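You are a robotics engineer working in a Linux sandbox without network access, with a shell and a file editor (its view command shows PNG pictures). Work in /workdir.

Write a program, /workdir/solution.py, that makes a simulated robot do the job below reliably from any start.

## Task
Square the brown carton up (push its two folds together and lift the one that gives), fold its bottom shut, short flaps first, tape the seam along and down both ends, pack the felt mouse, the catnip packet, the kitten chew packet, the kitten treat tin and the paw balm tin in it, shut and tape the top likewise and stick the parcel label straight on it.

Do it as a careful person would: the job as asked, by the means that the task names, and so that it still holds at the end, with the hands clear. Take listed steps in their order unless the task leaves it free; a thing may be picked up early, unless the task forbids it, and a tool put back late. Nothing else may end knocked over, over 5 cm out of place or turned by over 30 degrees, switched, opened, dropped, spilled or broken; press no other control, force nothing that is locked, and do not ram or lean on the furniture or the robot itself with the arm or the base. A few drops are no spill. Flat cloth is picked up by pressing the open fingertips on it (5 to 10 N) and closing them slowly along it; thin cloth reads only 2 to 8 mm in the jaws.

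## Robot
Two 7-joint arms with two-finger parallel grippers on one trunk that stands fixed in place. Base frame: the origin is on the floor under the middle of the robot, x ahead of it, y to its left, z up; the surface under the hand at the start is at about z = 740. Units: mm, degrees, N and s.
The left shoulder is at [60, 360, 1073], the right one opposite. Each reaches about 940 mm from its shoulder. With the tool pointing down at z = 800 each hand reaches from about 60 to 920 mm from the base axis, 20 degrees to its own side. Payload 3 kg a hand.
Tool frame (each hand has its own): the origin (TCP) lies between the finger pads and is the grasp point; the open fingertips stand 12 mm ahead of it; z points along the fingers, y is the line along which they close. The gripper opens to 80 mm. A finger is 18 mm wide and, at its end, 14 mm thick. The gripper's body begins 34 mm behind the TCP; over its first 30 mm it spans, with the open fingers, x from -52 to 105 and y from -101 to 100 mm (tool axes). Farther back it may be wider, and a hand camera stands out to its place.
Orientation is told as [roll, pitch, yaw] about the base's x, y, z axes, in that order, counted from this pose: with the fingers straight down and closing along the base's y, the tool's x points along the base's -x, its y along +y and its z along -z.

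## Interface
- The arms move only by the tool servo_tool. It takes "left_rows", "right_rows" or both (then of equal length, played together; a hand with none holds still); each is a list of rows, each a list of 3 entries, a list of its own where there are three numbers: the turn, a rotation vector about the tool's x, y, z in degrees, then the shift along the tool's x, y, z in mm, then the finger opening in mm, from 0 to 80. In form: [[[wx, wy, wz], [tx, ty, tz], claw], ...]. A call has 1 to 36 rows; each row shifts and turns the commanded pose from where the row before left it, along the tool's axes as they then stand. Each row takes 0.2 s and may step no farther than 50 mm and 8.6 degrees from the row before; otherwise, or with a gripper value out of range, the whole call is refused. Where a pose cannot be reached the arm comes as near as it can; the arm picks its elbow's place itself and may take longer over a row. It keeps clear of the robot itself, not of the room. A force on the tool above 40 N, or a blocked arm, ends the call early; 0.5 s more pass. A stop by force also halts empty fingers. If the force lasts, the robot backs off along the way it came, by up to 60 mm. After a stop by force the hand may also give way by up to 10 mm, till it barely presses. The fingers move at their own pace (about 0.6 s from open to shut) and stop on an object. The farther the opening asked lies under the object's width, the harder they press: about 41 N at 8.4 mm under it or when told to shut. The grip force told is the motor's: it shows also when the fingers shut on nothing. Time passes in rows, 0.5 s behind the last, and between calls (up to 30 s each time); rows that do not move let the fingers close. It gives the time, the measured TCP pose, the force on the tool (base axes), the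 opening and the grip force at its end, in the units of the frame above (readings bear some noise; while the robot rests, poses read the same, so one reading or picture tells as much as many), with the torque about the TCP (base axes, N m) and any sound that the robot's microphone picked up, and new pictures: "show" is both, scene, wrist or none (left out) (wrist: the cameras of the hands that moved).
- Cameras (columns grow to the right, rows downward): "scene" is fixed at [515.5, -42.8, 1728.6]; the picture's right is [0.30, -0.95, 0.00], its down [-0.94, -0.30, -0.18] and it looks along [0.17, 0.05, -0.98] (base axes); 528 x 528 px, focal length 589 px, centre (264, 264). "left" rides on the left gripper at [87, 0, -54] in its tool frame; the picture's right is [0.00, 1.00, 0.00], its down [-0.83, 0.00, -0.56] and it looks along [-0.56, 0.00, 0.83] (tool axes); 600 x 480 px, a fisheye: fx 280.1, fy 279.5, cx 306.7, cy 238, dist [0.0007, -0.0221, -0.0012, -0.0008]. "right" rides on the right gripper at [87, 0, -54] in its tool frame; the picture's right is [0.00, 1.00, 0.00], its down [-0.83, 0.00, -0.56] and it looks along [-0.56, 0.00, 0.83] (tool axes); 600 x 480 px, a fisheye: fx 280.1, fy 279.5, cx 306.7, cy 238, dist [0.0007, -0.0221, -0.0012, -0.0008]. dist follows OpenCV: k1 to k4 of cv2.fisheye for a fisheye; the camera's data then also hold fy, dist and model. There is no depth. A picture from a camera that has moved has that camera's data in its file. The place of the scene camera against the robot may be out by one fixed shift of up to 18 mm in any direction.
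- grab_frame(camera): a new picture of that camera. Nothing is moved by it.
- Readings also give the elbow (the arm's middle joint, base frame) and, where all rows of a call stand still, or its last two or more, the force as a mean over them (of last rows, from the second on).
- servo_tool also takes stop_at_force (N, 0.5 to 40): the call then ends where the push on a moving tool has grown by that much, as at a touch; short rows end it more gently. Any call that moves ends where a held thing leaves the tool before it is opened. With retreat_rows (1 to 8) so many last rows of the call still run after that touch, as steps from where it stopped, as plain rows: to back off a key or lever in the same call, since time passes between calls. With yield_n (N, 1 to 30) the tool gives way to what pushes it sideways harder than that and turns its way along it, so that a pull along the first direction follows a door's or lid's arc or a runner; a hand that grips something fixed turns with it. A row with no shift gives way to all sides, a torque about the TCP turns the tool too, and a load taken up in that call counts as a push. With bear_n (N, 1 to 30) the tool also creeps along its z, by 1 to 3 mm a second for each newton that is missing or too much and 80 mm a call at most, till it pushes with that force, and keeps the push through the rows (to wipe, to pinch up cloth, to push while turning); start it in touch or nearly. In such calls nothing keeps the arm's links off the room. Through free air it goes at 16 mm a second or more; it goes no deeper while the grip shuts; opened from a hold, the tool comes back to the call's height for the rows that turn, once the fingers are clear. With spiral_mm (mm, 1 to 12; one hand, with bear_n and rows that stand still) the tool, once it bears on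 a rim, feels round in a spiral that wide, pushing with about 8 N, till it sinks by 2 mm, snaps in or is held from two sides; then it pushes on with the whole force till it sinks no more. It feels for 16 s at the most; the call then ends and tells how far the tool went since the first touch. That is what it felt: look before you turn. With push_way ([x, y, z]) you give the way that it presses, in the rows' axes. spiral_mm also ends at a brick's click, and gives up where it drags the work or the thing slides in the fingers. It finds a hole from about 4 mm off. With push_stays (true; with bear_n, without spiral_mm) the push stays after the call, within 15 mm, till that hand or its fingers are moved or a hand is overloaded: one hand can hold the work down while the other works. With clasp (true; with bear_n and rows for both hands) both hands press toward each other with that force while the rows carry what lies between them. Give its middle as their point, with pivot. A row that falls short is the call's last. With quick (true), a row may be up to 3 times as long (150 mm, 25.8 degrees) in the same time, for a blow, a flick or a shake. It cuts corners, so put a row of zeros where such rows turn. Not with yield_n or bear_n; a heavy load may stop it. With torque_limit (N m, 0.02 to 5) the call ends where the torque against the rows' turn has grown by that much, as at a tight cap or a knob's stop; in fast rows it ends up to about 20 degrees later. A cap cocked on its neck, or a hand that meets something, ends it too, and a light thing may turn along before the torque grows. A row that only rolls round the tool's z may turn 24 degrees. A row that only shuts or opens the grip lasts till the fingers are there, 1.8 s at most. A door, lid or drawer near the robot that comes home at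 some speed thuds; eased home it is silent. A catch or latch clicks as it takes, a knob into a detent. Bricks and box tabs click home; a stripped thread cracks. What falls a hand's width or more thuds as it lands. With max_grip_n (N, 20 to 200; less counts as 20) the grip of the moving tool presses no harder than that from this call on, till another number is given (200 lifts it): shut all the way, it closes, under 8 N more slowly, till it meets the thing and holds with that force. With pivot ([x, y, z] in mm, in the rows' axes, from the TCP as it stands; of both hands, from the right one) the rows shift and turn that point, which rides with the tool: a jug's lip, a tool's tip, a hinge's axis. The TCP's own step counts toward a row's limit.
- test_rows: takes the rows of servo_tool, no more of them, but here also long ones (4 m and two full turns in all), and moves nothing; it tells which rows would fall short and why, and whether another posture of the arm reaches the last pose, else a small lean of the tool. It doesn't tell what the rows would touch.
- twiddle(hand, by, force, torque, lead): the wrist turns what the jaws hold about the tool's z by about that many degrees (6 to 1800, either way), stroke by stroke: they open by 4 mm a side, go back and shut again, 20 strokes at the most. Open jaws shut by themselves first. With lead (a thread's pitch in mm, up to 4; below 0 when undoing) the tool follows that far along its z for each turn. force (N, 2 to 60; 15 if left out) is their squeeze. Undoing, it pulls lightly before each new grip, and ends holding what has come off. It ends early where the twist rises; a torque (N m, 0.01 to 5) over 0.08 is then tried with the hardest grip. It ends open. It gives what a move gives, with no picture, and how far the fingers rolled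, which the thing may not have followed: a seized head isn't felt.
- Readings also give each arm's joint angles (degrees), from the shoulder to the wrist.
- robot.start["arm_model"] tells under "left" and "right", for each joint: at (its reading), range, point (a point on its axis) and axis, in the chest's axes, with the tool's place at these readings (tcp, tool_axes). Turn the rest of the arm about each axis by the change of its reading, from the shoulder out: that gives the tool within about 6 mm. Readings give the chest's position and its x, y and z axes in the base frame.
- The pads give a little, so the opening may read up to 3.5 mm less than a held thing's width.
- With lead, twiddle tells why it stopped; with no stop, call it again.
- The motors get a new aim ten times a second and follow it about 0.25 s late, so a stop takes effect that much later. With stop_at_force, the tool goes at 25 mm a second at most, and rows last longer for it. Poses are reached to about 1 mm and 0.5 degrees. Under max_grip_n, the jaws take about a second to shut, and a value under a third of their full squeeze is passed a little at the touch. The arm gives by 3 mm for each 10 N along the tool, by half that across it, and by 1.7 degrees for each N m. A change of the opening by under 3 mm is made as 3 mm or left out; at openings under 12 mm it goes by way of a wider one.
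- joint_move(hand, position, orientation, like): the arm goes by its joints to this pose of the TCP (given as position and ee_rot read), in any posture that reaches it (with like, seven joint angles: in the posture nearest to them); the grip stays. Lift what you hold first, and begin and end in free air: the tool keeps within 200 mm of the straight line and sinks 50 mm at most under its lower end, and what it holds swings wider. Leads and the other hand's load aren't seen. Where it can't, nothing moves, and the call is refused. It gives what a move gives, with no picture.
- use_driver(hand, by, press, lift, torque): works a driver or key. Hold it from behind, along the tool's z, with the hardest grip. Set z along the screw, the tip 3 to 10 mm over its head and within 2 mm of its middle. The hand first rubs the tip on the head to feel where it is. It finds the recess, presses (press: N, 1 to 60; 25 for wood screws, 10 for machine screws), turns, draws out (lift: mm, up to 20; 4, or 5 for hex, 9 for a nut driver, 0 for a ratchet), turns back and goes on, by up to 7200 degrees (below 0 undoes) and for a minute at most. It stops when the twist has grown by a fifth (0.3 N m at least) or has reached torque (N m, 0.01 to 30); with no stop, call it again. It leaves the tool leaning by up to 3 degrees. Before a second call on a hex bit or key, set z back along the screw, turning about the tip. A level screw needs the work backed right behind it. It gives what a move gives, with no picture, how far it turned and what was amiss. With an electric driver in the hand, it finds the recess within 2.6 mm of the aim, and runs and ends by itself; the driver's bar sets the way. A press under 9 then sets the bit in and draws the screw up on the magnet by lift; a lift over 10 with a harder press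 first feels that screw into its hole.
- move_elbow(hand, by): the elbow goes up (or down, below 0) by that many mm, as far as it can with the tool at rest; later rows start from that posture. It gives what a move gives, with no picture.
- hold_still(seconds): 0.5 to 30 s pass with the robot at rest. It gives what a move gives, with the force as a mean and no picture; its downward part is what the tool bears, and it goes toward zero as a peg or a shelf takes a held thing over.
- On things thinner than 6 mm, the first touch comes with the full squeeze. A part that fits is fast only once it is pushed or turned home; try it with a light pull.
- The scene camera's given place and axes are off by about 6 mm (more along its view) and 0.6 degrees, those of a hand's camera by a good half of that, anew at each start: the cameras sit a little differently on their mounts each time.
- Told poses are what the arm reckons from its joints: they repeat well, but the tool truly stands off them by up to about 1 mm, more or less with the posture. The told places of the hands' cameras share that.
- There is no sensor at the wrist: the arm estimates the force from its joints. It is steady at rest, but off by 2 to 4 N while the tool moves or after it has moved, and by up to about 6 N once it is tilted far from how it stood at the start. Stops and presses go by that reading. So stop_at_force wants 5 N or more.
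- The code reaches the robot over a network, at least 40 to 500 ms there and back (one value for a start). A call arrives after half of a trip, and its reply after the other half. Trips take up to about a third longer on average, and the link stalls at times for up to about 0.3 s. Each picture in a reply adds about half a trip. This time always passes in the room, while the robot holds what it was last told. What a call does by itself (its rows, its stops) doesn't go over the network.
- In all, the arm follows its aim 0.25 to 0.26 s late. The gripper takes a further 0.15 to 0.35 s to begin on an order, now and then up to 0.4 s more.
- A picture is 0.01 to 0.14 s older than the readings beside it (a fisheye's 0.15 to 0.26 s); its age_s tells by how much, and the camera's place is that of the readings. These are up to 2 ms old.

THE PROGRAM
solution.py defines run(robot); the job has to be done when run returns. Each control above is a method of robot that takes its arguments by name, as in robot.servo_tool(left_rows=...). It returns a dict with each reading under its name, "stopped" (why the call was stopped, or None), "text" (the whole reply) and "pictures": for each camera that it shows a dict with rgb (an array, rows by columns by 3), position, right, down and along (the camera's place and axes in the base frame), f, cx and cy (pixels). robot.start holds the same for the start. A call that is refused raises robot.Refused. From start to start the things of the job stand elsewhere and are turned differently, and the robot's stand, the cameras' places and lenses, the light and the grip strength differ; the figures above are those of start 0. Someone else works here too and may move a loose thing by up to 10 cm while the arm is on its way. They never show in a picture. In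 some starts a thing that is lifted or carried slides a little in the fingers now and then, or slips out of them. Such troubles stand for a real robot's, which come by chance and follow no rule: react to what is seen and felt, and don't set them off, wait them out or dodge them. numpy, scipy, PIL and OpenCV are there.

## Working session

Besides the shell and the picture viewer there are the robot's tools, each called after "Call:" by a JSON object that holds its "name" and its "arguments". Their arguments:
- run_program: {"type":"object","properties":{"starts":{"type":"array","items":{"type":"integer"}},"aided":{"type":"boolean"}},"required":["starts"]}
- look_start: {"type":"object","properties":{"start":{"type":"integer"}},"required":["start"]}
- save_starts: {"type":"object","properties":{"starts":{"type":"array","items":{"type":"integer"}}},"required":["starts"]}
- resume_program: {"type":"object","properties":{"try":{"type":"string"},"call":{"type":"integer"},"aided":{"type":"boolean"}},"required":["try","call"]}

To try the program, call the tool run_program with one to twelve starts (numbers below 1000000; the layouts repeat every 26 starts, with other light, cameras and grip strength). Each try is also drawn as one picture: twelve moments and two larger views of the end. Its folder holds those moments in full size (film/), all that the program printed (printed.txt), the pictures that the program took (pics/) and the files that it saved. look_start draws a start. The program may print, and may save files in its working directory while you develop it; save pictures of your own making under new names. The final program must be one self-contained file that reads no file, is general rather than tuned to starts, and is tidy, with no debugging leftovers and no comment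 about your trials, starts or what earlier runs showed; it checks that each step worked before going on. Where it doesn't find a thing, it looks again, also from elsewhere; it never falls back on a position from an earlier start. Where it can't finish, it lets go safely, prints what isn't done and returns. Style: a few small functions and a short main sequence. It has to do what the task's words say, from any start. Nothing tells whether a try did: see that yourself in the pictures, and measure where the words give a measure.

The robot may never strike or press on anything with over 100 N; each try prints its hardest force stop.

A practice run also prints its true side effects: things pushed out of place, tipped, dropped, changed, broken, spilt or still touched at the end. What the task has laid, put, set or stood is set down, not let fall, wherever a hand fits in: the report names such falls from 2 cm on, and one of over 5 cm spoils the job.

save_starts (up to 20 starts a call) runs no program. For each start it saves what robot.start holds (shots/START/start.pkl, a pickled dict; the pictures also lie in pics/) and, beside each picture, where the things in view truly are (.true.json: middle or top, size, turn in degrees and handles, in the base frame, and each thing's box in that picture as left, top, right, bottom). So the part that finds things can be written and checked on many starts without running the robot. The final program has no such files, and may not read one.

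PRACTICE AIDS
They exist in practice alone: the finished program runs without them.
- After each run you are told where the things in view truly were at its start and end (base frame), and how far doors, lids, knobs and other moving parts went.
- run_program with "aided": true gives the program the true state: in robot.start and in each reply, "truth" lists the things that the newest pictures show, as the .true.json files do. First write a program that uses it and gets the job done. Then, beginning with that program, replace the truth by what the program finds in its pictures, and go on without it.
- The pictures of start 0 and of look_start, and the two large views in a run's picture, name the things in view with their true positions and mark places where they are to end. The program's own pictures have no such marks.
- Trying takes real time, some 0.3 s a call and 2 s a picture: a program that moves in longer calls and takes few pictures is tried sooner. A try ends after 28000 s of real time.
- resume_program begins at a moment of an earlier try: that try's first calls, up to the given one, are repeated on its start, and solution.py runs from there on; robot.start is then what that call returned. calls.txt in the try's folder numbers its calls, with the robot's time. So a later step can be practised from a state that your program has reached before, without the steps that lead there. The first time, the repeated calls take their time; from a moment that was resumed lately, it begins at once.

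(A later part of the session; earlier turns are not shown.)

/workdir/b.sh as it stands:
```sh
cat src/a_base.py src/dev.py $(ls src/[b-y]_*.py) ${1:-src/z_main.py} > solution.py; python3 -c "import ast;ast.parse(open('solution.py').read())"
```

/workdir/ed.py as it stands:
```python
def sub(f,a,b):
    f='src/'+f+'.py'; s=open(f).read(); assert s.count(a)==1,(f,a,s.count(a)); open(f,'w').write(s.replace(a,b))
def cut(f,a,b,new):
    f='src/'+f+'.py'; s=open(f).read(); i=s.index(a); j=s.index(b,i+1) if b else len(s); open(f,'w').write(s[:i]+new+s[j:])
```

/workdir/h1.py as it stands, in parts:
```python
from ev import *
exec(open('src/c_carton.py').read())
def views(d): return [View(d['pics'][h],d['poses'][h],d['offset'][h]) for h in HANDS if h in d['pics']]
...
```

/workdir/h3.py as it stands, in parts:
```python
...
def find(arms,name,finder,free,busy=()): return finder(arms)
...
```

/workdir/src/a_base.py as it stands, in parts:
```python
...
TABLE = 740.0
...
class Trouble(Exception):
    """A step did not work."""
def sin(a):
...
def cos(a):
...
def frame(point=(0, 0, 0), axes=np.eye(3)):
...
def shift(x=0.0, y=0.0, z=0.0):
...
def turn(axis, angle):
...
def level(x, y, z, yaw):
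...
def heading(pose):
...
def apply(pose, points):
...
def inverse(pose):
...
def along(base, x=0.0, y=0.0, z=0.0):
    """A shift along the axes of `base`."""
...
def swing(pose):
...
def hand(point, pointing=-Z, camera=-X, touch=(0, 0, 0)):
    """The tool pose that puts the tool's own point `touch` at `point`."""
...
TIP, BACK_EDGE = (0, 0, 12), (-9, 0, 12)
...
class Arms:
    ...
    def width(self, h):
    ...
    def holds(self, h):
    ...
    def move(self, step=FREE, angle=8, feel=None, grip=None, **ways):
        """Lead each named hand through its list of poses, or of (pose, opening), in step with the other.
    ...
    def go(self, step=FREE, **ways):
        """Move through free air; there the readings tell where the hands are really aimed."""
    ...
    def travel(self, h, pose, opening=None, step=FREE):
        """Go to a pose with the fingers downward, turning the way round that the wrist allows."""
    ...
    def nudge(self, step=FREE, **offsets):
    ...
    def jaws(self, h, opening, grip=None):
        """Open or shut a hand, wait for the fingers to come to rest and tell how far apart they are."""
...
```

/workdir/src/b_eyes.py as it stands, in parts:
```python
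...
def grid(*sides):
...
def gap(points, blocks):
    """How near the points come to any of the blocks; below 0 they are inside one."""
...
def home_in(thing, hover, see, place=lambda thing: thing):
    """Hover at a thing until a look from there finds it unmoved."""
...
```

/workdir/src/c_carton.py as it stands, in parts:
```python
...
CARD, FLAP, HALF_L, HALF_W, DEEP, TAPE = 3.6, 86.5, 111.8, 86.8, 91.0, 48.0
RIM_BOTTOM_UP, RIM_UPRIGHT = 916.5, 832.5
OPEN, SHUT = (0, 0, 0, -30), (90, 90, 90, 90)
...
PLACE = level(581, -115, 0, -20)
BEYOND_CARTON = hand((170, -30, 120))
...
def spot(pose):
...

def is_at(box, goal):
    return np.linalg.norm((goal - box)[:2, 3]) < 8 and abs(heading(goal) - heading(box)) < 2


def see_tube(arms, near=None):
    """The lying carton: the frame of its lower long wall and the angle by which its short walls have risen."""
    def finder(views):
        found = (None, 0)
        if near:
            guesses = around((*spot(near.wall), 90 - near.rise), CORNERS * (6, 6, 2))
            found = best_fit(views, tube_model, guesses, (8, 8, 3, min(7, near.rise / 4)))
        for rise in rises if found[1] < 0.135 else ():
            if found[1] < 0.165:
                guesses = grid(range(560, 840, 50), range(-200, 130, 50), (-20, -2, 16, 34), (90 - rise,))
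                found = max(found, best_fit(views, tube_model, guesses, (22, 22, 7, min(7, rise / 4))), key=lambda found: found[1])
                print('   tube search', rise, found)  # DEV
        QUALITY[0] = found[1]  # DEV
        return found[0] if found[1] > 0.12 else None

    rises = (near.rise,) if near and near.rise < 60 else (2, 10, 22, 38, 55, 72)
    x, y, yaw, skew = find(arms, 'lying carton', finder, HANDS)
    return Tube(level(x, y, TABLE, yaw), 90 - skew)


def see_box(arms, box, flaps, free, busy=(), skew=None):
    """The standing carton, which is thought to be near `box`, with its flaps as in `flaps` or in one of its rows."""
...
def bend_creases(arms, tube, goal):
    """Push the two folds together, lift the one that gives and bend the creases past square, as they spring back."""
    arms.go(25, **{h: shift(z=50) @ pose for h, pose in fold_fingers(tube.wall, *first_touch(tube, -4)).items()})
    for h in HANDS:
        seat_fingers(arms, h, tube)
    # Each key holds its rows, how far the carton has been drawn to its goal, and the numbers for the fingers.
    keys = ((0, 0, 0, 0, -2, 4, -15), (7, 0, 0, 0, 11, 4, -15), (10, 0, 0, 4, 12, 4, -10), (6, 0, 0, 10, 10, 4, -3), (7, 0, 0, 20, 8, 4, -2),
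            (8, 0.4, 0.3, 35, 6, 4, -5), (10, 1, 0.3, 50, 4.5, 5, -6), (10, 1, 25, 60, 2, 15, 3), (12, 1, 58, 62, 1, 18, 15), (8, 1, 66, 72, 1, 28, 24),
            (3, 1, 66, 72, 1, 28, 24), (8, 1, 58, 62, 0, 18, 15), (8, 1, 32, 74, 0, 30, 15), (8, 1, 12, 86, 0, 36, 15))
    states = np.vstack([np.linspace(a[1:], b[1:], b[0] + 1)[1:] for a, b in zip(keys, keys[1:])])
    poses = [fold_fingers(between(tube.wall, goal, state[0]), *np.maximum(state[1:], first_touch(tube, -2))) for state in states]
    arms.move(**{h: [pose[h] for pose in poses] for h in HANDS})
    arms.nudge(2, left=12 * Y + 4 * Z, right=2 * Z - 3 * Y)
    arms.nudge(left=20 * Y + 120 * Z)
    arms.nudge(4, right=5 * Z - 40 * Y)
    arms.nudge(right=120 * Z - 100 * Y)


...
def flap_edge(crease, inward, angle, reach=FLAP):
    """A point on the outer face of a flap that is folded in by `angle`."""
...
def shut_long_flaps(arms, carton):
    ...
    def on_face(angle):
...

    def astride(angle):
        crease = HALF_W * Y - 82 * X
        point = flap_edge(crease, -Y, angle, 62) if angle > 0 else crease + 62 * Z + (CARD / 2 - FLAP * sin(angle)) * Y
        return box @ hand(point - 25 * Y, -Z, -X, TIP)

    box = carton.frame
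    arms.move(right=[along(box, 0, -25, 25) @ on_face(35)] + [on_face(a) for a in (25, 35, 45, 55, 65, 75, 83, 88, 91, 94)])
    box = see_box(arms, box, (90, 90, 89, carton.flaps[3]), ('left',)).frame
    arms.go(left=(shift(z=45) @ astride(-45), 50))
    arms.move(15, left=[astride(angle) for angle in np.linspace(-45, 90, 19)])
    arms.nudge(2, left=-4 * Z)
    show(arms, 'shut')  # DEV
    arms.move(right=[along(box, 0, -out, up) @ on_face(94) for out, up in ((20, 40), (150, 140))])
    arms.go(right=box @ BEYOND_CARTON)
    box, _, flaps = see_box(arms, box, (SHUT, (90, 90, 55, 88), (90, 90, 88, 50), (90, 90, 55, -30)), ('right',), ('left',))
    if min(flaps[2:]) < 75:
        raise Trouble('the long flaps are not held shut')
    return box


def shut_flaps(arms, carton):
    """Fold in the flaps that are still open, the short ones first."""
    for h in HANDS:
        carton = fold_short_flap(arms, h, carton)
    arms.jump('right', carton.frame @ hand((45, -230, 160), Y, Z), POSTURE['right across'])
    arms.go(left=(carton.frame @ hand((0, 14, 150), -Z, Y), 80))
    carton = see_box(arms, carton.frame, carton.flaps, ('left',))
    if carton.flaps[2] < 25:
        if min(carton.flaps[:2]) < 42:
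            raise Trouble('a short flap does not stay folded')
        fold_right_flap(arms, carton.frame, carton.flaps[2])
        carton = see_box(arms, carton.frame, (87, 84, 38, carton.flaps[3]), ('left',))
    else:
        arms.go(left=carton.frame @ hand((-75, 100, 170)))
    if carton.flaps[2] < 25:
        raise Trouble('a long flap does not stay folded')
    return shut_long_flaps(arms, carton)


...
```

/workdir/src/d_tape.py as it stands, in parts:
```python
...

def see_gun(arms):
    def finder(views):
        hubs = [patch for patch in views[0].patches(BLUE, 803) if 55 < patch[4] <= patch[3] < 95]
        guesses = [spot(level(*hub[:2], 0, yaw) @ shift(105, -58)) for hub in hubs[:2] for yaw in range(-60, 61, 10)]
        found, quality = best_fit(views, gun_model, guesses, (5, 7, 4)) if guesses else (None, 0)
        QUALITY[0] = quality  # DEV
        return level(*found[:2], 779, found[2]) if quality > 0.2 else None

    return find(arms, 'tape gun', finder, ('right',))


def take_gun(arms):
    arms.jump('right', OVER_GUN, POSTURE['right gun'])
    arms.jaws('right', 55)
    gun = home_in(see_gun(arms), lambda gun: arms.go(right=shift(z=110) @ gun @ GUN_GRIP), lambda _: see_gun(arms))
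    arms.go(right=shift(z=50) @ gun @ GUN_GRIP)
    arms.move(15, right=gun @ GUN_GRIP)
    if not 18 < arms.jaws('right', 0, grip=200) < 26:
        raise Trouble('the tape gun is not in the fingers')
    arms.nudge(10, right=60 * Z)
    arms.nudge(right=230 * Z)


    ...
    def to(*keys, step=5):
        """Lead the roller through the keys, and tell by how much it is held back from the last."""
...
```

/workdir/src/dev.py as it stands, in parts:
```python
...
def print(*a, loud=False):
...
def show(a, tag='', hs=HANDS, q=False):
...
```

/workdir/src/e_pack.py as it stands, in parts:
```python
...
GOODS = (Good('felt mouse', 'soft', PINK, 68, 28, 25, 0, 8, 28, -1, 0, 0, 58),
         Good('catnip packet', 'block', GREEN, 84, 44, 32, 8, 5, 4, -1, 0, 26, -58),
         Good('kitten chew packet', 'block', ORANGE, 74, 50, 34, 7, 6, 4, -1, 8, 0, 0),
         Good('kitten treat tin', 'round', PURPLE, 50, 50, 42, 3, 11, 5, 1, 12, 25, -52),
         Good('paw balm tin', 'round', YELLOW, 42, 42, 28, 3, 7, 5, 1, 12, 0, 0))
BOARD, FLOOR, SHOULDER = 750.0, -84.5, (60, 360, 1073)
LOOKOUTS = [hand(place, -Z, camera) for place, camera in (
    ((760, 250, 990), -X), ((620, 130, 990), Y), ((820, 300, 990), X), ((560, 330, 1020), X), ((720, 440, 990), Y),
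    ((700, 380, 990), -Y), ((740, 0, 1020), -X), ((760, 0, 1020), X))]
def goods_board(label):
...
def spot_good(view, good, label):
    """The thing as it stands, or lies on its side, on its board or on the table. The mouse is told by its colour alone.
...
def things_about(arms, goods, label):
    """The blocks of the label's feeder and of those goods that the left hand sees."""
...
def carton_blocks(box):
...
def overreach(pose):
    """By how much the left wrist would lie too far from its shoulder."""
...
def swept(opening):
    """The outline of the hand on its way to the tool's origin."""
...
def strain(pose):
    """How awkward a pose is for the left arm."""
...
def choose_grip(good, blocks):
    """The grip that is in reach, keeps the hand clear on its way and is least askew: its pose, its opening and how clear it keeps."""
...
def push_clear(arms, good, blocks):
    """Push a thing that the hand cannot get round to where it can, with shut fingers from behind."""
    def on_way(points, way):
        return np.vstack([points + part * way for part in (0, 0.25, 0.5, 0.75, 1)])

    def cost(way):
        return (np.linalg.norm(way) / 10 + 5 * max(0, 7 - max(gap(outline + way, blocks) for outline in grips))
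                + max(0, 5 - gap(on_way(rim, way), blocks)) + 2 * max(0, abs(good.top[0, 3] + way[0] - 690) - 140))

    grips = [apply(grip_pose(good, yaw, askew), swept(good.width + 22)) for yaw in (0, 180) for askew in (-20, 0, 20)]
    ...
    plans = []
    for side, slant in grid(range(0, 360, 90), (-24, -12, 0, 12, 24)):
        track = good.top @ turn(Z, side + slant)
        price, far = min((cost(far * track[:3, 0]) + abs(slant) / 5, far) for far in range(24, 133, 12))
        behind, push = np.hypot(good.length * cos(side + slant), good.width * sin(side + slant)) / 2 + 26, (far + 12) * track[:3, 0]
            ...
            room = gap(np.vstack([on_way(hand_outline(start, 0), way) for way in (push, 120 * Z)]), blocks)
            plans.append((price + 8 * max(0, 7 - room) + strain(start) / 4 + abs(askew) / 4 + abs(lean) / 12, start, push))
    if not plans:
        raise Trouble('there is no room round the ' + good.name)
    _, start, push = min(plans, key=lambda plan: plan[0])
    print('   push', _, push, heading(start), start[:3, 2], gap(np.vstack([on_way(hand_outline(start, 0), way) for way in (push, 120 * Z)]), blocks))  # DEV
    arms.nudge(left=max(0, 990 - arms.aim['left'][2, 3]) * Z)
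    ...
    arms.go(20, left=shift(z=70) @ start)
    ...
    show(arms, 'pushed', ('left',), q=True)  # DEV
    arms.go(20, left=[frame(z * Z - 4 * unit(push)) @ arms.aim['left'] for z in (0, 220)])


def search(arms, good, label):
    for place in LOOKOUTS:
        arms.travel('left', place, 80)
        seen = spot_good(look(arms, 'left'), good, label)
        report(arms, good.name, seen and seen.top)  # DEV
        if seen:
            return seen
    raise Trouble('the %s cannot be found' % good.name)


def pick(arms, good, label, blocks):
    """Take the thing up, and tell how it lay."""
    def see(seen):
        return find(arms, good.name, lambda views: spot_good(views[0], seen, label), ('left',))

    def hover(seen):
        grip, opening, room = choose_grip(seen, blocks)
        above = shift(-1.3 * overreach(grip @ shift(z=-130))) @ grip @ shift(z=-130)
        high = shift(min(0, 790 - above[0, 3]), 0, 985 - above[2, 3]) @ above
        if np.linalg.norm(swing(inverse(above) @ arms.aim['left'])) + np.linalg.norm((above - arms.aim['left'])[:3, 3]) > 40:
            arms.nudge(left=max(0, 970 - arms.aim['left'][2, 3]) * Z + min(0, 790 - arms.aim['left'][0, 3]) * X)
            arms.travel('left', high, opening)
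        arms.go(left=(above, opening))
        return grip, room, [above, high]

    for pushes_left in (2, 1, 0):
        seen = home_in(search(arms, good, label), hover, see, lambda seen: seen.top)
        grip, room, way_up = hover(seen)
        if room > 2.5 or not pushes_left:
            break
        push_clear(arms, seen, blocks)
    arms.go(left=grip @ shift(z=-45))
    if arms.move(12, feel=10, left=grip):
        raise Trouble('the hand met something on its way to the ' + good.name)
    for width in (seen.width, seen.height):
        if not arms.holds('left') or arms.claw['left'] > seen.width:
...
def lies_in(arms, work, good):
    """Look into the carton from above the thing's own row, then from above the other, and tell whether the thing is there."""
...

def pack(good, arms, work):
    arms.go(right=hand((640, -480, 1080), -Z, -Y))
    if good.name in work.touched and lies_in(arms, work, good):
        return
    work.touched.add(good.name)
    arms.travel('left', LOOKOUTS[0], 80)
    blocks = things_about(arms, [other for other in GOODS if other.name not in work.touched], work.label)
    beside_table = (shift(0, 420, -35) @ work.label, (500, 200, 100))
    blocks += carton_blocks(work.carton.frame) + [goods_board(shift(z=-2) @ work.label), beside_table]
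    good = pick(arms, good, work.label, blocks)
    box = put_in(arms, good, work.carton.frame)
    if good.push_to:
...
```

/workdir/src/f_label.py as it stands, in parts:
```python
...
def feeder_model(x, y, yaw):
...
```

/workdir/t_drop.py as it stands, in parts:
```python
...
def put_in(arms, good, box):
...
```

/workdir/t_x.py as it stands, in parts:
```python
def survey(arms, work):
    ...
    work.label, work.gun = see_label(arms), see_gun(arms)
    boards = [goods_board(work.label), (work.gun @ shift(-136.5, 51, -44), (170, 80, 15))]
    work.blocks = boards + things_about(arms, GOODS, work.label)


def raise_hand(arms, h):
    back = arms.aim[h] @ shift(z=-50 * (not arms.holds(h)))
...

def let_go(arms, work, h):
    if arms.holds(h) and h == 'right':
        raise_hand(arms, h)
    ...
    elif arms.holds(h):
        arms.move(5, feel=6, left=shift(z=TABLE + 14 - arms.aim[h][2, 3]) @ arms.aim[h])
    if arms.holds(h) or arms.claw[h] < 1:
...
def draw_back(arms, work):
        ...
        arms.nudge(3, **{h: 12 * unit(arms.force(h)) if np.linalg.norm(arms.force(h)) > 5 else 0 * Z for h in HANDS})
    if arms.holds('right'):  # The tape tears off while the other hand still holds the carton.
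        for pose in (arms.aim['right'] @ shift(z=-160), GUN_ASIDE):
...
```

```bash
cd /workdir; sed -n '/STEP.*paw balm/,/FAILED #555/p' runs/098_start63/log.txt | grep -v "roller\|in box" | cut -c1-190 | head -110; head -30 runs/098_start66/log.txt | cut -c1-200
```

```text
STEP #310 t=675 pack the paw balm tin
SEE 37 #315 t=682 paw balm tin [757.7 165.6 -45. ] q0.15 err [1.7 0.6] (0, 758, 166, -45, 0.15, 0.8) (1, 754, 166, -17, 0.11, 0.8) 
   choice [165   0   0  12] 9 [757.7 165.6 778. ] 28
SEE 38 #319 t=689 paw balm tin [757.  164.5 -44.9] q0.16 err [ 1.  -0.5] (0, 758, 164, -63, 0.16, 0.7) (0, 757, 164, -45, 0.16, 0.7) 
   choice [165   0   0  12] 9 [757.  164.5 778. ] 28
   grip 41.5 17.0
   #327 NOTE heard: thud
   #327 NOTE stopped in row 12 (left hand): the held thing left the tool; the commanded pose is now the measured one
FAILED #327 t=708 stopped in row 12 (left hand): the held thing left the tool; the commanded pose is now the | move:148 < go:153 < travel:163 < put_in:1241 < pack:1294
end #327 t=708 l[648.6  12.6 983.5] F[-1.9  1.5 -0.5] w37 q[ 47  26 -16  99  -5  50  63] r[ 640.  -480.1 1080.9] F[-0.4  1.9  0.6] w0 q[  -3    7  -10  108    1   65 -102]
SEE 39 #330 t=708 failed None q0.00 err  
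While trying to pack the paw balm tin: stopped in row 12 (left hand): the held thing left the tool; the commanded pose is now the measured one.
STEP #336 t=722 pack the paw balm tin
   #338 tight left [ 38  33   5  84 -15  68 118] travel
SEE 40 #339 t=729 carton [ 589.  -117.9  -19.9   -2.9   -3.4   -2.2    0.7  -29.4] q0.20 err [ 1.   2.2 -0.9 -1.3] bb90 bt-29 ft-1 lt-1 rb89 rt-1 
   packed felt[ 70.  10. -72.] y-88 t175 catnip[-80. -31. -69.] y-109 t0 chew[  6. -38. -70.] y-108 t4 treat[-84.  40. -64.] y30 t0
SEE 41 #342 t=736 carton [ 587.7 -121.3  -19.4   -2.2   -2.4   -1.9   -1.8  -30.9] q0.19 err [-0.2 -1.2 -0.4 -0.5] bb90 bt-29 fb90 ft-1 lb89 lt-1 rb89 rt-1 
   packed felt[ 70.  13. -72.] y-88 t175 catnip[-80. -27. -69.] y-109 t0 chew[  6. -35. -70.] y-108 t4 treat[-83.  44. -64.] y30 t0
SEE 42 #347 t=743 paw balm tin [643.1   6.5 -90. ] q0.22 err [1.1 1.5] (0, 643, 6, -90, 0.22, 1.0) (1, 644, -9, 179, 0.13, 0.8) tilt 180
   choice [150   0  -7  24] 1 [643.1   6.5 768. ] 28
SEE 43 #351 t=752 paw balm tin [641.2   3.3  63.4] q0.24 err [-0.8 -1.7] (0, 641, 3, 63, 0.24, 1.0) (0, 641, 4, -90, 0.24, 0.9) tilt 180
   choice [15  0  7 24] -3 [641.2   3.3 768. ] 28
   push 252.29544284522657 [52.4 65.7  0. ] 63.44578748498077 [-0.2 -0.5 -0.8] -22.524606065265274
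   #355 NOTE stopped in row 8 (left hand): the force on the tool passed its limit at 40 N (the readings are from after the stop); the commanded pose is now the measured one
FAILED #355 t=763 stopped in row 8 (left hand): the force on the tool passed its limit at 40 N (the readings | move:148 < go:153 < push_clear:1177 < pick:1215 < pack:1293
end #355 t=763 l[616.4 -27.7 854. ] F[ 1.  -0.4  3.8] w0 q[ -9  50  44  98  -1  43 -92] r[ 639.7 -480.2 1079.2] F[-1.1  1.1  0.7] w14 q[  -4    7   -8  108    1   65 -103]
SEE 44 #358 t=763 failed None q0.00 err  
While trying to pack the paw balm tin: stopped in row 8 (left hand): the force on the tool passed its limit at 40 N (the readings are from after the stop); the commanded pose is now the meas
STEP #364 t=778 pack the paw balm tin
   #366 tight left [ 39  34   4  82 -14  69 118] travel
SEE 45 #367 t=786 carton [585.  -94.9 -25.3  -1.9  -3.   -1.4  -3.1 -29.9] q0.17 err [-0.1  1.3 -0.3 -0.1] bb90 bt-30 ft-1 lb89 lt-1 rt-1 
   packed felt[ 70.  12. -72.] y-93 t175 catnip[-82. -26. -69.] y-116 t0 chew[  5. -35. -70.] y-114 t4 treat[-83.  44. -64.] y23 t0
SEE 46 #370 t=794 carton [584.  -97.7 -25.2  -2.2  -2.3  -1.9  -1.8 -31. ] q0.18 err [-1.1 -1.5 -0.2 -0.3] bb90 bt-30 fb90 ft-1 lb89 lt-1 rb89 rt-1 
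   packed felt[ 69.  15. -72.] y-93 t175 catnip[-82. -22. -69.] y-116 t0 chew[  5. -32. -70.] y-114 t4 treat[-83.  47. -64.] y23 t0
SEE 47 #375 t=801 paw balm tin [642.5   5.8 -90. ] q0.22 err [0.5 0.8] (0, 642, 6, -90, 0.22, 1.0) (1, 639, -9, 170, 0.14, 0.8) tilt 180
   choice [150   0   0  30] -5 [642.5   5.8 768. ] 28
SEE 48 #379 t=810 paw balm tin [641.8   3.8  63.4] q0.21 err [-0.2 -1.2] (0, 642, 4, 63, 0.21, 0.9) (0, 642, 4, -90, 0.21, 0.9) tilt 180
   choice [ 0  0  0 30] -6 [641.8   3.8 768. ] 28
   push 413.9481104489275 [74.2 61.   0. ] 51.41266964759975 [-0.3 -0.4 -0.8] -40.66674935141134
behind [609.4 -21.1 760.2] #384 t=822 l[611.2 -21.9 837.8] F[2.4 0.  6.6] w0 q[ -9  54  45  93  -7  52 -99]
pushed #385 t=827 l[683.   37.8 835.6] F[1.4 0.1 4.1] w0 q[ -10   60   43   79   -8   61 -105]
SEE 49 #388 t=834 paw balm tin [684.1  53.7 -89.8] q0.22 err [ 0.1 -0.3] (0, 684, 54, -90, 0.22, 1.0) (1, 688, 39, -169, 0.13, 0.7) tilt 180
   choice [165   0   0  12] 11 [684.1  53.7 768. ] 28
SEE 50 #392 t=842 paw balm tin [683.7  53.2 -89.9] q0.23 err [-0.3 -0.8] (0, 684, 53, -90, 0.23, 1.0) (0, 684, 53, -90, 0.23, 1.0) tilt 180
   choice [165   0   0  12] 10 [683.7  53.2 768. ] 28
FAILED #395 t=850 the hand met something on its way to the paw balm tin | pick:1218 < pack:1293
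end #395 t=850 l[686.3  61.1 790.7] F[-0.7  0.6  4.4] w63 q[ -3  53  31  92 -19  42 -74] r[ 639.9 -479.9 1079.6] F[-1.3  0.6  0.1] w14 q[  -5    7   -7  108    1   65 -102]
SEE 51 #398 t=850 failed None q0.00 err  
While trying to pack the paw balm tin: the hand met something on its way to the paw balm tin.
STEP #403 t=865 pack the paw balm tin
   #405 tight left [ 30  31  13  88 -20  66 115] travel
   wide search (array([594.5, -93.1, -34.7,  -1.7,  -1.1,  -1.7,  -1.9, -26.5]), np.float64(0.12869749829496654)) (array([593.7, -94.6, -36.1,  -2.4,  -1.7,  -2.1,  -2.1, -30.9]), np.float64
SEE 52 #406 t=872 carton [594.5 -93.1 -34.7  -1.7  -1.1  -1.7  -1.9 -26.5] q0.13 err [2.  2.9 1.3 0.4] bb90 bt-77 ft-1 lt-1 rb89 rt-1 
   packed felt[ 74.  14. -72.] y-104 t162 catnip[-82. -20. -69.] y-126 t0 chew[  6. -32. -70.] y-124 t4 treat[-83.  58. -64.] y11 t0
SEE 53 #409 t=882 carton [592.3 -97.3 -36.   -2.   -2.3  -2.1  -2.5 -30. ] q0.18 err [-0.2 -1.3 -0.   0. ] bb90 bt-77 fb90 ft-1 lb89 lt-1 rb89 rt-1 
   packed felt[ 73.  20. -72.] y-104 t162 catnip[-82. -17. -69.] y-126 t0 chew[  6. -27. -70.] y-124 t4 treat[-84.  61. -64.] y11 t0
SEE 54 #414 t=889 paw balm tin [684.2  53.6 -90.1] q0.24 err [ 0.2 -0.4] (0, 684, 54, -90, 0.24, 1.0) (1, 685, 56, 16, 0.12, 1.0) tilt 180
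   choice [150   0   0  12] 8 [684.2  53.6 768. ] 28
SEE 55 #418 t=898 paw balm tin [683.7  53.   63.4] q0.22 err [-0.3 -1. ] (0, 684, 53, 63, 0.22, 0.9) (0, 684, 53, -90, 0.22, 1.0) tilt 180
   choice [ 0  0  0 12] 7 [683.7  53.  768. ] 28
   grip 40.0 19.9
SEE 56 #427 t=918 carton [592.9 -96.3 -36.6  -2.1  -1.3  -1.2  -0.  -27.1] q0.14 err [ 1.6  2.9 -1.6 -0.1] bb90 bt-77 ft-1 lt-1 rt-1 
   #429 tight left [ 32  50  10  86 -27  48 111] put_in
rest 779.0 #430 t=930 l[615.7 -72.8 778.4] F[-2.7 -0.7  0.3] w40 q[ 32  52  10  85 -27  47 112]
SEE 57 #436 t=938 carton [590.5 -98.5 -36.1  -2.5  -0.4  -3.1   0.2 -32.6] q0.14 err [-0.8  2.4 -0.1 -0.2] bb90 bt-77 ft-1 lt-1 rt-1 
   packed felt[ 75.  18. -72.] y-103 t162 catnip[-80. -20. -69.] y-125 t0 chew[  8. -29. -70.] y-123 t4 treat[-83.  59. -64.] y12 t0 balm[  4.  37. -75.] y150 t180
STEP #437 t=938 shut and tape its top
SEE 58 #439 t=945 carton [ 590.1 -101.   -35.7   -2.1   -1.8   -2.5   -2.9  -37.4] q0.19 err [-1.1 -0.1  0.3  0.2] bb90 bt-77 ft-1 lt-1 rb89 rt-1 
   #443 tight right [ 24  14  -1 112   0  54 117] travel
SEE 59 #444 t=965 carton [588.  -99.3 -35.4  -2.1  55.8  -3.1  -3.2 -51.2] q0.23 err [-1.5  0.7  0.6 -0. ] bt-77 ft-1 lb89 lt-1 rt55 
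   #446 tight right [ 32  17 -10 112   4  51 114] fold_short_flap
SEE 60 #450 t=984 carton [ 591.5 -100.3  -35.4   -2.    55.2   54.9   -2.   -49.7] q0.22 err [-1.  -0.9 -0.4 -0.2] bb90 bt-77 ft-1 lt55 rt55 
SEE 61 #457 t=1004 carton [ 592.6 -101.9  -35.6   -2.3   82.3   86.9   39.4  -66.8] q0.22 err [ 0.7 -0.3  0.4  0.3] bt-77 fb90 ft35 lb89 lt88 rt82 
SEE 62 #459 t=1009 carton [ 594.  -101.8  -35.3   -2.2   89.    88.7   87.4  -74.8] q0.28 err [ 1.  -1.8 -0.3  0.1] bb90 bt-77 fb90 ft90 lb89 lt89 rt89 
shut #462 t=1017 l[527.1 -54.9 846.5] F[-1.6  3.5  8.4] w50 r[ 648.  -179.5  849.4] F[ 0.1 -0.5  9.9] w0
SEE 63 #466 t=1023 carton [ 592.9 -101.5  -35.3   -2.5   81.8   90.8   89.2   90.4] q0.18 err [-0.7 -1.1 -0.3 -0.7] bb90 bt-77 ft90 lt90 rb89 rt90 
   goal (np.float64(581.0), np.float64(-115.0), np.float64(-19.999999999999996))
both #469 t=1030 l[527.2 -55.1 846.4] F[-0.5  3.4  8.5] w50 q[ 14  35  29 110 -24  41  22] r[ 646.8 -186.1  847.8] F[-4.2 -0.8  9.9] w50 q[ 13  31   2 109   7  46  45]
slid #470 t=1034 l[507.7 -85.9 846.6] F[3.3 1.7 7.2] w50 r[ 655.9 -183.2  847.7] F[-2.7 -0.8 11.3] w50
SEE 64 #473 t=1036 carton [ 584.3 -113.4  -22.3   -2.4   89.3   90.3   88.7   90.2] q0.20 err [-0.3 -1.  -0.3 -0.3] bb90 bt-77 ft90 lt89 rb89 rt89 
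both #475 t=1042 l[507.5 -86.  846.6] F[2.5 0.9 7. ] w50 q[ 20  35  27 108 -23  41  39] r[ 655.3 -183.6  847.9] F[-4.6  2.7  7.8] w50 q[ -8  36  26 106 -13  49  46]
slid #476 t=1044 l[503.7 -90.3 846.8] F[2.3 1.5 7.4] w50 r[ 655.2 -183.5  847.9] F[-2.3 -1.7  7.8] w50
SEE 65 #479 t=1046 carton [ 581.3 -116.2  -20.5   -2.3   89.5   90.    88.4   89.9] q0.20 err [-0.7 -0.7 -0.5 -0.3] bb90 bt-77 ft90 lt89 rb89 rt89 
SEE 66 #482 t=1051 tape gun [ 822.3 -534.     1.8] q0.31 err [-0.7 -1. ] 
SEE 67 #484 t=1054 tape gun [ 822.8 -531.6    2. ] q0.32 err [-0.4  1. ] 
   expected (np.float64(628.0), np.float64(-133.66390783269634), np.float64(-20.53886357549339))
peek shifted [ 627.3 -135.   -19.    -2.1] (array([-166.3,  346.7,   -9.3]), np.float64(19.0), 0) l F[-5.2  2.6 10.4] w50.5 r F[-0.7 -1.2 -1.2] w22.0
SEE 68 #510 t=1102 shifted None q0.00 err  
   #519 tight right [-14 -12  54 164 156  65 -34] tape_seam
hold #522 t=1137 l[ 659.4 -145.8  841.4] F[-2.5 -0.8  3.5] w50 r[386.9 -33.9 963.6] F[ 0.1 -0.1 -1.4] w22
   #537 tight right [-16 -32  27 167 113  70  30] tape_seam
gun away #540 t=1162 r[ 543.3 -284.2 1110.7] F[ 0.   0.1 -1. ] w22 q[-28 -12  15 143  88  79  50]
gun over #541 t=1166 r[ 636.7 -502.2 1048.9] F[ 0.8  1.6 -3.9] w22 q[-27   4  12 120   2  44 -16]
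   wide search (array([ 636.8, -140.1,  -20.5,    0.6]), np.float64(0.11867244268347804)) (array([ 637.2, -140.1,  -20.6,    0.5]), np.float64(0.1150729757808444))
SEE 69 #549 t=1184 carton None q0.12 err  
   wide search (array([ 636.6, -141.5,  -20.8,   -3.9]), np.float64(0.15497841613242214)) (array([ 636.7, -141.2,  -20.2,   -0.2]), np.float64(0.14099303383397543))
SEE 70 #552 t=1189 carton [ 636.6 -141.5  -20.8   -3.9] q0.15 err [ 0.2 -0.8  0.2 -1.3] bt-77 ft50 lb89 lt88 rb89 rt85 
    tape [ 0.  -0.1 -0.   0.   0.   0. ]
    tape [ 0. -0. -0.]
    tape [ 0.   0.1 -0.  -0.   0.   0. ]
    tape [ 0.  -0.   0.2]
FAILED #555 t=1193 there is no tape on the near half of the seam and the near end and the far half of the sea | shut_and_tape:1020
STEP #0 t=0 look round
  cal {'left': array([-0.4, -0.3, -0.7]), 'right': array([-0.1,  0.2, -4.2])}
SEE 1 #7 t=5 label [585.1 298.2  -0.3] q0.45 err [2.1 1.2] 
SEE 2 #8 t=5 tape gun [ 826.3 -520.7  -10.9] q0.33 err [-1.1  2.5] 
STEP #9 t=5 square the carton up
   tube search 2 (array([629.2, -19.1,  15. ,  87.9]), np.float64(0.20031961855378475))
SEE 3 #12 t=13 lying carton [629.2 -19.1  15.   87.9] q0.20 err [-2.8 -0.1  0. ] 
   room [10, 36] 15
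   way [0. 0. 0.]
SEE 4 #15 t=28 lying carton [634.4 -18.3  15.1  87.6] q0.20 err [2.4 0.7 0.1] 
   room [10, 38] 17
seat 4.0 #18 t=36 l[601.9 101.  753.7] F[ 1.1 -0.9  2.5] w50
seat 4.0 #20 t=40 r[ 710.3 -299.5  755.4] F[0.8 1.  2.1] w50
   #21 NOTE stopped in row 36 (left hand): the force on the tool passed its limit at 43 N (the readings are from after the stop); the commanded pose is now the measured one
FAILED #21 t=48 stopped in row 36 (left hand): the force on the tool passed its limit at 43 N (the reading | move:148 < bend_creases:640 < square_up:652
end #21 t=48 l[616.4  80.4 753.6] F[-3.2  1.   0.3] w50 q[ 13  43  13 110 -14  27 -44] r[ 694.5 -299.6  835. ] F[-0.7 -2.3  1.9] w50 q[ -7  35  13 107 -18  40 -84]
SEE 5 #24 t=48 failed None q0.00 err  
While trying to square the carton up: stopped in row 36 (left hand): the force on the tool passed its limit at 43 N (the readings are from after the stop); the commanded pose is now the measured one.
STEP #29 t=64 square the carton up
   tube search 2 (array([641.8, -40.9,  12.1,  87.2]), np.float64(0.18716746317183047))
SEE 6 #32 t=68 lying carton [641.8 -40.9  12.1  87.2] q0.19 err [1.8 0.1 0.1] 
   room [28, 12] -4
   way [0. 0. 0.]
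SEE 7 #35 t=83 lying carton [642.4 -40.6  12.   85.7] q0.16 err [2.4 0.4 0. ] 
   room [28, 13] -3
seat 4.0 #38 t=92 l[617.2  80.6 753.7] F[ 1.2 -1.1 -1.3] w50
seat 4.0 #40 t=96 r[ 702.8 -324.7  761.9] F[0.3 1.7 1.3] w50
SEE 8 #50 t=132 lying carton [ 659.4 -115.5   -0.2   15. ] q0.15 err [ 2.4 -0.5 -0.2] 
STEP #50 t=132 stand it bottom up
SEE 9 #53 t=135 lying carton [ 659.7 -113.3   -0.3   15.5] q0.17 err [ 2.7  1.7 -0.3] 
```

```bash
cd /workdir && cat > e1.py <<'E'
from ed import *
sub('c_carton',"(6, 0, 0, 10, 10, 4, -3), (7, 0, 0, 20, 8, 4, -2),","(6, 0, 0.2, 10, 10, 4, -3), (7, 0, 0.5, 20, 8, 4, -2),")
sub('c_carton',"(8, 0.4, 0.3, 35, 6, 4, -5), (10, 1, 0.3, 50,","(8, 0.4, 0.7, 35, 6, 4, -5), (10, 1, 0.7, 50,")
cut('c_carton',"    def astride(angle):","def shut_flaps",'''    def astride(angle):
        crease = HALF_W * Y - 82 * X
        at_tip = crease + min(62, FLAP * cos(angle) - 10) * Z + (CARD / 2 - FLAP * sin(angle)) * Y
        return box @ hand((flap_edge(crease, -Y, angle, 62) if angle > 0 else at_tip) - 25 * Y, -Z, -X, TIP)

    box = carton.frame
    arms.move(right=[along(box, 0, -25, 25) @ on_face(35)] + [on_face(a) for a in (25, 35, 45, 55, 65, 75, 83, 88, 91, 94)])
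    box, _, (*_, splay) = see_box(arms, box, [(90, 90, 89, carton.flaps[3] - more) for more in (0, 25)], ('left',))
    first = min(-30, splay)
    arms.go(left=(along(box, 0, 17, 45) @ astride(first), 50))
    arms.move(15, left=[along(box, 0, 17) @ astride(first)] + [astride(angle) for angle in np.linspace(first - 7, 90, 18)])
    arms.nudge(2, left=-4 * Z)
    show(arms, 'shut')  # DEV
    arms.move(right=[along(box, 0, -out, up) @ on_face(94) for out, up in ((20, 40), (150, 140))])
    arms.go(right=box @ BEYOND_CARTON)
    box, _, flaps = see_box(arms, box, grid((90,), (90,), (89, 55), (89, 50, splay)), ('right',), ('left',))
    if min(flaps[2:]) < 75:
        raise Trouble('the long flaps are not held shut')
    return box


''')
cut('c_carton',"def is_at","def see_tube",'''def is_at(box, goal, slack=8):
    return np.linalg.norm((goal - box)[:2, 3]) < slack and abs(heading(goal) - heading(box)) < slack / 4


''')
sub('e_pack','''    """Push a thing that the hand cannot get round to where it can, with shut fingers from behind."""''','''    """Push a thing that the hand cannot get round to where it can, with shut fingers from behind. Tells if there was a way."""''')
cut('e_pack',"            plans.append(","    _, start, push","""            if room > 0:
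                plans.append((price + 8 * max(0, 7 - room) + strain(start) / 4 + abs(askew) / 4 + abs(lean) / 12, start, push))
    if not plans:
        return False
""")
sub('e_pack',"""for z in (0, 220)])

""","""for z in (0, 220)])
    return True


def place_away_from(good, blocks):
    \"\"\"A place for the carton that leaves room round a thing.\"\"\"
    def cost(way):
        room = gap([good.top[:3, 3] - way], carton_blocks(PACKING_PLACE)[:1])
        return np.linalg.norm(way) / 5 - min(room, 110) + 5 * max(0, 12 - gap(foot + way, blocks))

    foot = apply(PACKING_PLACE, grid(np.linspace(-114, 114, 7), (-89, 0, 89), (FLOOR,)))
    return frame(min(grid(range(0, 101, 10), range(-100, 61, 10), (0,)), key=cost)) @ PACKING_PLACE


def drag_carton(arms, work, goal):
    \"\"\"The right hand slides the open carton by its right flap. Tells if there was need to.\"\"\"
    def at_flap(box, z):
        return box @ hand((3, -HALF_W, z))

    if is_at(work.carton.frame, goal, 30):
        return False
    arms.nudge(25, left=max(0, 220 - arms.aim['left'][1, 3]) * Y)
    arms.travel('right', at_flap(work.carton.frame, 160), 40)
    box = see_box(arms, work.carton.frame, OPEN, ('right',)).frame
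    arms.go(right=at_flap(box, 115))
    if arms.move(10, feel=8, right=at_flap(box, 60)) or not 1 < arms.jaws('right', 0, grip=200) < 7:
        raise Trouble('the flap is not in the fingers')
    arms.move(6, angle=2, right=[at_flap(box, 62), at_flap(goal, 62), at_flap(goal, 60)])
    show(arms, 'dragged', q=True)  # DEV
    arms.jaws('right', 40)
    arms.go(right=at_flap(goal, 160))
    work.carton = see_box(arms, goal, OPEN, ('right',))._replace(skew=None)
    arms.travel('right', RIGHT_ASIDE)
    return True

""")
sub('e_pack',"BOARD, FLOOR, SHOULDER = 750.0, -84.5, (60, 360, 1073)\n","BOARD, FLOOR, SHOULDER = 750.0, -84.5, (60, 360, 1073)\nPACKING_PLACE, RIGHT_ASIDE = PLACE @ shift(z=RIM_UPRIGHT), hand((640, -480, 1080), -Z, -Y)\n")
cut('e_pack',"def pick(","    for width in (seen.width",'''def pick(arms, work, good, others):
    """Take the thing up, and tell how it lay."""
    def blocks():
        return others + carton_blocks(work.carton.frame)

    def see(seen):
        return find(arms, good.name, lambda views: spot_good(views[0], seen, work.label), ('left',))

    def hover(seen):
        grip, opening, room = choose_grip(seen, blocks())
        above = shift(-1.3 * overreach(grip @ shift(z=-130))) @ grip @ shift(z=-130)
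        high = shift(min(0, 790 - above[0, 3]), 0, 985 - above[2, 3]) @ above
        if np.linalg.norm(swing(inverse(above) @ arms.aim['left'])) + np.linalg.norm((above - arms.aim['left'])[:3, 3]) > 40:
            arms.nudge(left=max(0, 970 - arms.aim['left'][2, 3]) * Z + min(0, 790 - arms.aim['left'][0, 3]) * X)
            arms.travel('left', high, opening)
        arms.go(left=(above if room > 2.5 else high, opening))
        return grip, room > 2.5, [above, high]

    for tries_left in (3, 2, 1, 0):
        seen = home_in(search(arms, good, work.label), hover, see, lambda seen: seen.top)
        grip, clear, way_up = hover(seen)
        if clear or not (tries_left and (drag_carton(arms, work, place_away_from(seen, others)) or push_clear(arms, seen, blocks()))):
            break
    if clear:
        arms.go(left=grip @ shift(z=-45))
    if arms.move(12, feel=10, left=[grip] if clear else [way_up[0], grip]):
        raise Trouble('the hand met something on its way to the ' + good.name)
''')
cut('e_pack',"def pack(","    box = put_in(",'''def pack(good, arms, work):
    arms.go(right=RIGHT_ASIDE)
    if good.name in work.touched and lies_in(arms, work, good):
        return
    work.touched.add(good.name)
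    arms.travel('left', LOOKOUTS[0], 80)
    others = things_about(arms, [other for other in GOODS if other.name not in work.touched], work.label)
    beside_table = (shift(0, 420, -35) @ work.label, (500, 200, 100))
    good = pick(arms, work, good, others + [goods_board(shift(z=-2) @ work.label), gun_board(work.gun), beside_table])
    drag_carton(arms, work, PACKING_PLACE)
''')
sub('d_tape',"def see_gun(arms):",'''def gun_board(gun):
    return gun @ shift(-136.5, 51, -44), (170, 80, 15)


def see_gun(arms):''')
cut('z_main',"    boards = [goods_board","def raise_hand","""    work.blocks = [goods_board(work.label), gun_board(work.gun)] + things_about(arms, GOODS, work.label)


""")
sub('d_tape',"def take_gun(arms):",'''def has_gun(arms):
    return arms.holds('right') and arms.width('right') > 10


def take_gun(arms):''')
sub('z_main',"if arms.holds(h) and h == 'right':","if h == 'right' and has_gun(arms):")
sub('z_main',"arms.move(5, feel=6, left=shift(z=TABLE + 14 - arms.aim[h][2, 3]) @ arms.aim[h])","arms.move(5, feel=6, **{h: shift(z=TABLE + 14 - arms.aim[h][2, 3]) @ arms.aim[h]})")
sub('z_main',"    if arms.holds('right'):  #","    if has_gun(arms):  #")
E
python3 e1.py; sh b.sh; cat t_drop.py; grep STEP runs/098_start64/log.txt; grep -h "  push" runs/08*/log.txt runs/09*/log.txt | cut -c1-150
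```

```text
import time
rng = np.random.default_rng(int(time.time()))
real_put_in, drops = put_in, {}
def put_in(arms, good, box):
    drops[good.name] = drops.get(good.name, 0) + 1
    if drops[good.name] > 2: return real_put_in(arms, good, box)
    a, b = arms.aim['left'], inside(box, good, 150); b = frame(b[:3, 3], a[:3, :3])
    y = min(rng.uniform(50, 190), a[1, 3] - 10); part = np.clip((a[1, 3] - y) / (a[1, 3] - b[1, 3]), 0.03, 1)
    arms.move(25, left=[between(a, b, part), (between(a, b, min(1, part + 0.25)), 80)])
    arms.jaws('left', 80)
    raise Trouble('test drop')
def fail(a, why):
    if 'test drop' in str(why): return print('DROP')
    print('FAILED #%d' % COUNT[0], str(why)[:70], loud=True); show(a, 'end', q=True)
    for cam in ('left', 'scene'): a.call('grab_frame', camera=cam)
    report(a, 'failed', None)
def run(robot):
    arms, work = Arms(robot), SimpleNamespace(touched=set())
    arms.camera_offset = {'left': np.array([-5.8, -2.1,  4.2]), 'right': np.array([ 1.5, -0.6, -3. ])}
    work.label, work.gun = level(582.3, 296.8, 825, 0), level(864.7, -518.8, 779, -6.4)
    work.carton = Carton(level(580, -115.4, RIM_UPRIGHT, -20.2), -2.4, OPEN)
    for good in GOODS:
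        print(good.name, insist(arms, work, 'pack the ' + good.name, partial(pack, good)), loud=True)
STEP #0 t=0 look round
STEP #9 t=4 square the carton up
STEP #30 t=76 stand it bottom up
STEP #51 t=119 shut and tape its bottom
STEP #149 t=324 lay it over
STEP #164 t=361 stand it upright
STEP #184 t=404 pack the felt mouse
STEP #217 t=470 pack the catnip packet
STEP #249 t=533 pack the kitten chew packet
STEP #277 t=586 pack the kitten treat tin
STEP #309 t=648 pack the paw balm tin
STEP #337 t=698 shut and tape its top
STEP #440 t=916 stick the label on
   push 77.53920461701567 [-120.3  -20.1    0. ] 99.46232604980467 [-0.1  0.4 -0.9] 4.14703611368179
   push 8.95 [84.  0.  0.] -90.00000000000001 [ 0.  0. -1.] 8.81502428949608
   push 11.433333333333334 [108.   0.   0.] 89.99999999999999 [ 0.   0.3 -1. ] 7.715704312966864
   push 252.29544284522657 [52.4 65.7  0. ] 63.44578748498077 [-0.2 -0.5 -0.8] -22.524606065265274
   push 413.9481104489275 [74.2 61.   0. ] 51.41266964759975 [-0.3 -0.4 -0.8] -40.66674935141134
```

```bash
cd /workdir && cat > x_near.py <<'E'
real_put_in, done = put_in, set()
SPOTS = dict(zip([g.name for g in GOODS], ((20, 130, 50), (-20, 138, 80), (60, 123, 5), (0, 119, 0), (142, 40, 0))))
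def put_in(arms, good, box):
    if good.name in done: return real_put_in(arms, good, box)
    done.add(good.name); work = WORK[0]; x, y, yaw = SPOTS[good.name]
    new = good._replace(top=level(*apply(PLACE, (x, y, TABLE + good.height + 2)), yaw - 20))
    drag_carton(arms, work, shift(0, -110) @ PACKING_PLACE)
    rel = inverse(good.top) @ GRIP[0]
    grip = max((new.top @ turn(Z, a) @ rel for a in range(0, 360, 15 if good.shape == 'round' else 180)), key=lambda g: min(8, gap(apply(g, swept(60)), carton_blocks(work.carton.frame) + [feeder_model(*spot(work.label))[1][1]])) * 5 - strain(g))
    arms.travel('left', shift(z=220) @ grip); arms.go(20, left=grip @ shift(z=-130)); arms.move(10, feel=7, left=grip)
    arms.jaws('left', 70); arms.go(20, left=[grip @ shift(z=-130), shift(z=220) @ grip])
    drag_carton(arms, work, PACKING_PLACE)
    raise Trouble('test')
real_fail, real_choose, real_pack, WORK, GRIP = fail, choose_grip, pack, [0], [0]
def choose_grip(*a):
    r = real_choose(*a); GRIP[0] = r[0]; return r
def pack(good, arms, work):
    WORK[0] = work; real_pack(good, arms, work)
def fail(a, why):
    print('PLACED') if str(why) == 'test' else real_fail(a, why)
E
N=6 python3 rs.py 098_64 184 x_near.py
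```

```text
(no output)
```

Call:
{"name": "resume_program", "arguments": {"try": "098_start64", "call": 184, "aided": true}}

```text
start 64: the program ran to its end; ended at 1813 s after 669 calls; force stops 0; side effects: none; picture: runs/099_start64/film.png
truly, at the start (base frame, mm): brown carton middle [636.0, -48.0, 742.0], turned -108.0 degrees; felt mouse middle [661.0, 123.0, 762.0], turned 0.0 degrees; brown carton inside top [599.0, -36.0, 828.0], turned -108.0 degrees; catnip packet middle [836.0, 263.0, 766.0], turned -88.0 degrees; kitten chew packet middle [752.0, 265.0, 767.0], turned -93.0 degrees; kitten treat tin middle [836.0, 143.0, 771.0], turned -90.0 degrees; paw balm tin middle [756.0, 165.0, 764.0], turned -90.0 degrees; parcel label middle [583.0, 247.0, 825.0], turned -90.0 degrees; brown carton back top flap middle [668.0, -237.0, 752.0], turned to 0.0 degrees (shut 90.0, open 0.0); brown carton back wall middle [583.0, -209.0, 752.0], turned to 178.0 degrees (shut 90.0, open 0.0); brown carton right top flap middle [656.0, -260.0, 745.0], turned to -0.0 degrees (shut 90.0, open 0.0); brown carton right wall middle [575.0, -233.0, 745.0], turned to 2.0 degrees (shut 90.0, open 0.0); label feeder middle [609.0, 247.0, 787.0], turned -90.0 degrees; brown carton back bottom flap middle [499.0, -182.0, 752.0], turned to 0.0 degrees (shut 90.0, open 0.0); brown carton right bottom flap middle [495.0, -207.0, 745.0], turned to -0.0 degrees (shut 90.0, open 0.0); brown carton front top flap middle [721.0, -76.0, 742.0], turned to 0.0 degrees (shut 90.0, open 0.0)
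truly, at the end (base frame, mm): brown carton middle [604.0, -218.0, 787.0], turned 161.0 degrees; parcel label middle [583.0, 247.0, 825.0], turned -90.0 degrees; brown carton front top flap middle [618.0, -177.0, 833.0], turned to 90.2 degrees (shut 90.0, open 0.0); label feeder middle [609.0, 247.0, 787.0], turned -90.0 degrees; brown carton left top flap middle [694.0, -159.0, 829.0], turned to 89.9 degrees (shut 90.0, open 0.0); blue tape gun middle [723.0, -496.0, 779.0], turned -6.0 degrees; brown carton right top flap middle [565.0, -110.0, 829.0], turned to 89.9 degrees (shut 90.0, open 0.0); tea towel middle [450.0, 652.0, 882.0], its own corners [[283.0, 765.0, 880.0], [285.0, 761.0, 882.0], [292.0, 762.0, 883.0], [296.0, 762.0, 886.0]], 27% lying open; tape gun board middle [729.0, -497.0, 745.0], turned -99.0 degrees; brown carton back top flap middle [641.0, -92.0, 833.0], turned to 90.2 degrees (shut 90.0, open 0.0); brown carton left wall middle [735.0, -171.0, 787.0], turned to 87.7 degrees (shut 90.0, open 0.0); goods board middle [700.0, 205.0, 745.0], turned -90.0 degrees; brown carton right wall middle [524.0, -98.0, 787.0], turned to 87.7 degrees (shut 90.0, open 0.0)
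truly, parts that move: brown carton back top flap turns from 90 (shut) to 0 (open) degrees: 0 at the start, -35.6 to 90.3 on the way, 90.2 at the end; brown carton back wall turns from 90 (shut) to 0 (open) degrees: 178 at the start, 55.2 to 178 on the way, 92.3 at the end; brown carton right top flap turns from 90 (shut) to 0 (open) degrees: -0 at the start, -1.5 to 91.3 on the way, 89.9 at the end; brown carton right wall turns from 90 (shut) to 0 (open) degrees: 2 at the start, 2 to 124.8 on the way, 87.7 at the end; brown carton back bottom flap turns from 90 (shut) to 0 (open) degrees: 0 at the start, -34.8 to 90.3 on the way, 90 at the end; brown carton right bottom flap turns from 90 (shut) to 0 (open) degrees: -0 at the start, -0 to 90.9 on the way, 89.7 at the end; brown carton front top flap turns from 90 (shut) to 0 (open) degrees: 0 at the start, -1.4 to 90.3 on the way, 90.2 at the end; brown carton left top flap turns from 90 (shut) to 0 (open) degrees: 0 at the start, -1.5 to 91 on the way, 89.9 at the end
The parcel is done.
```

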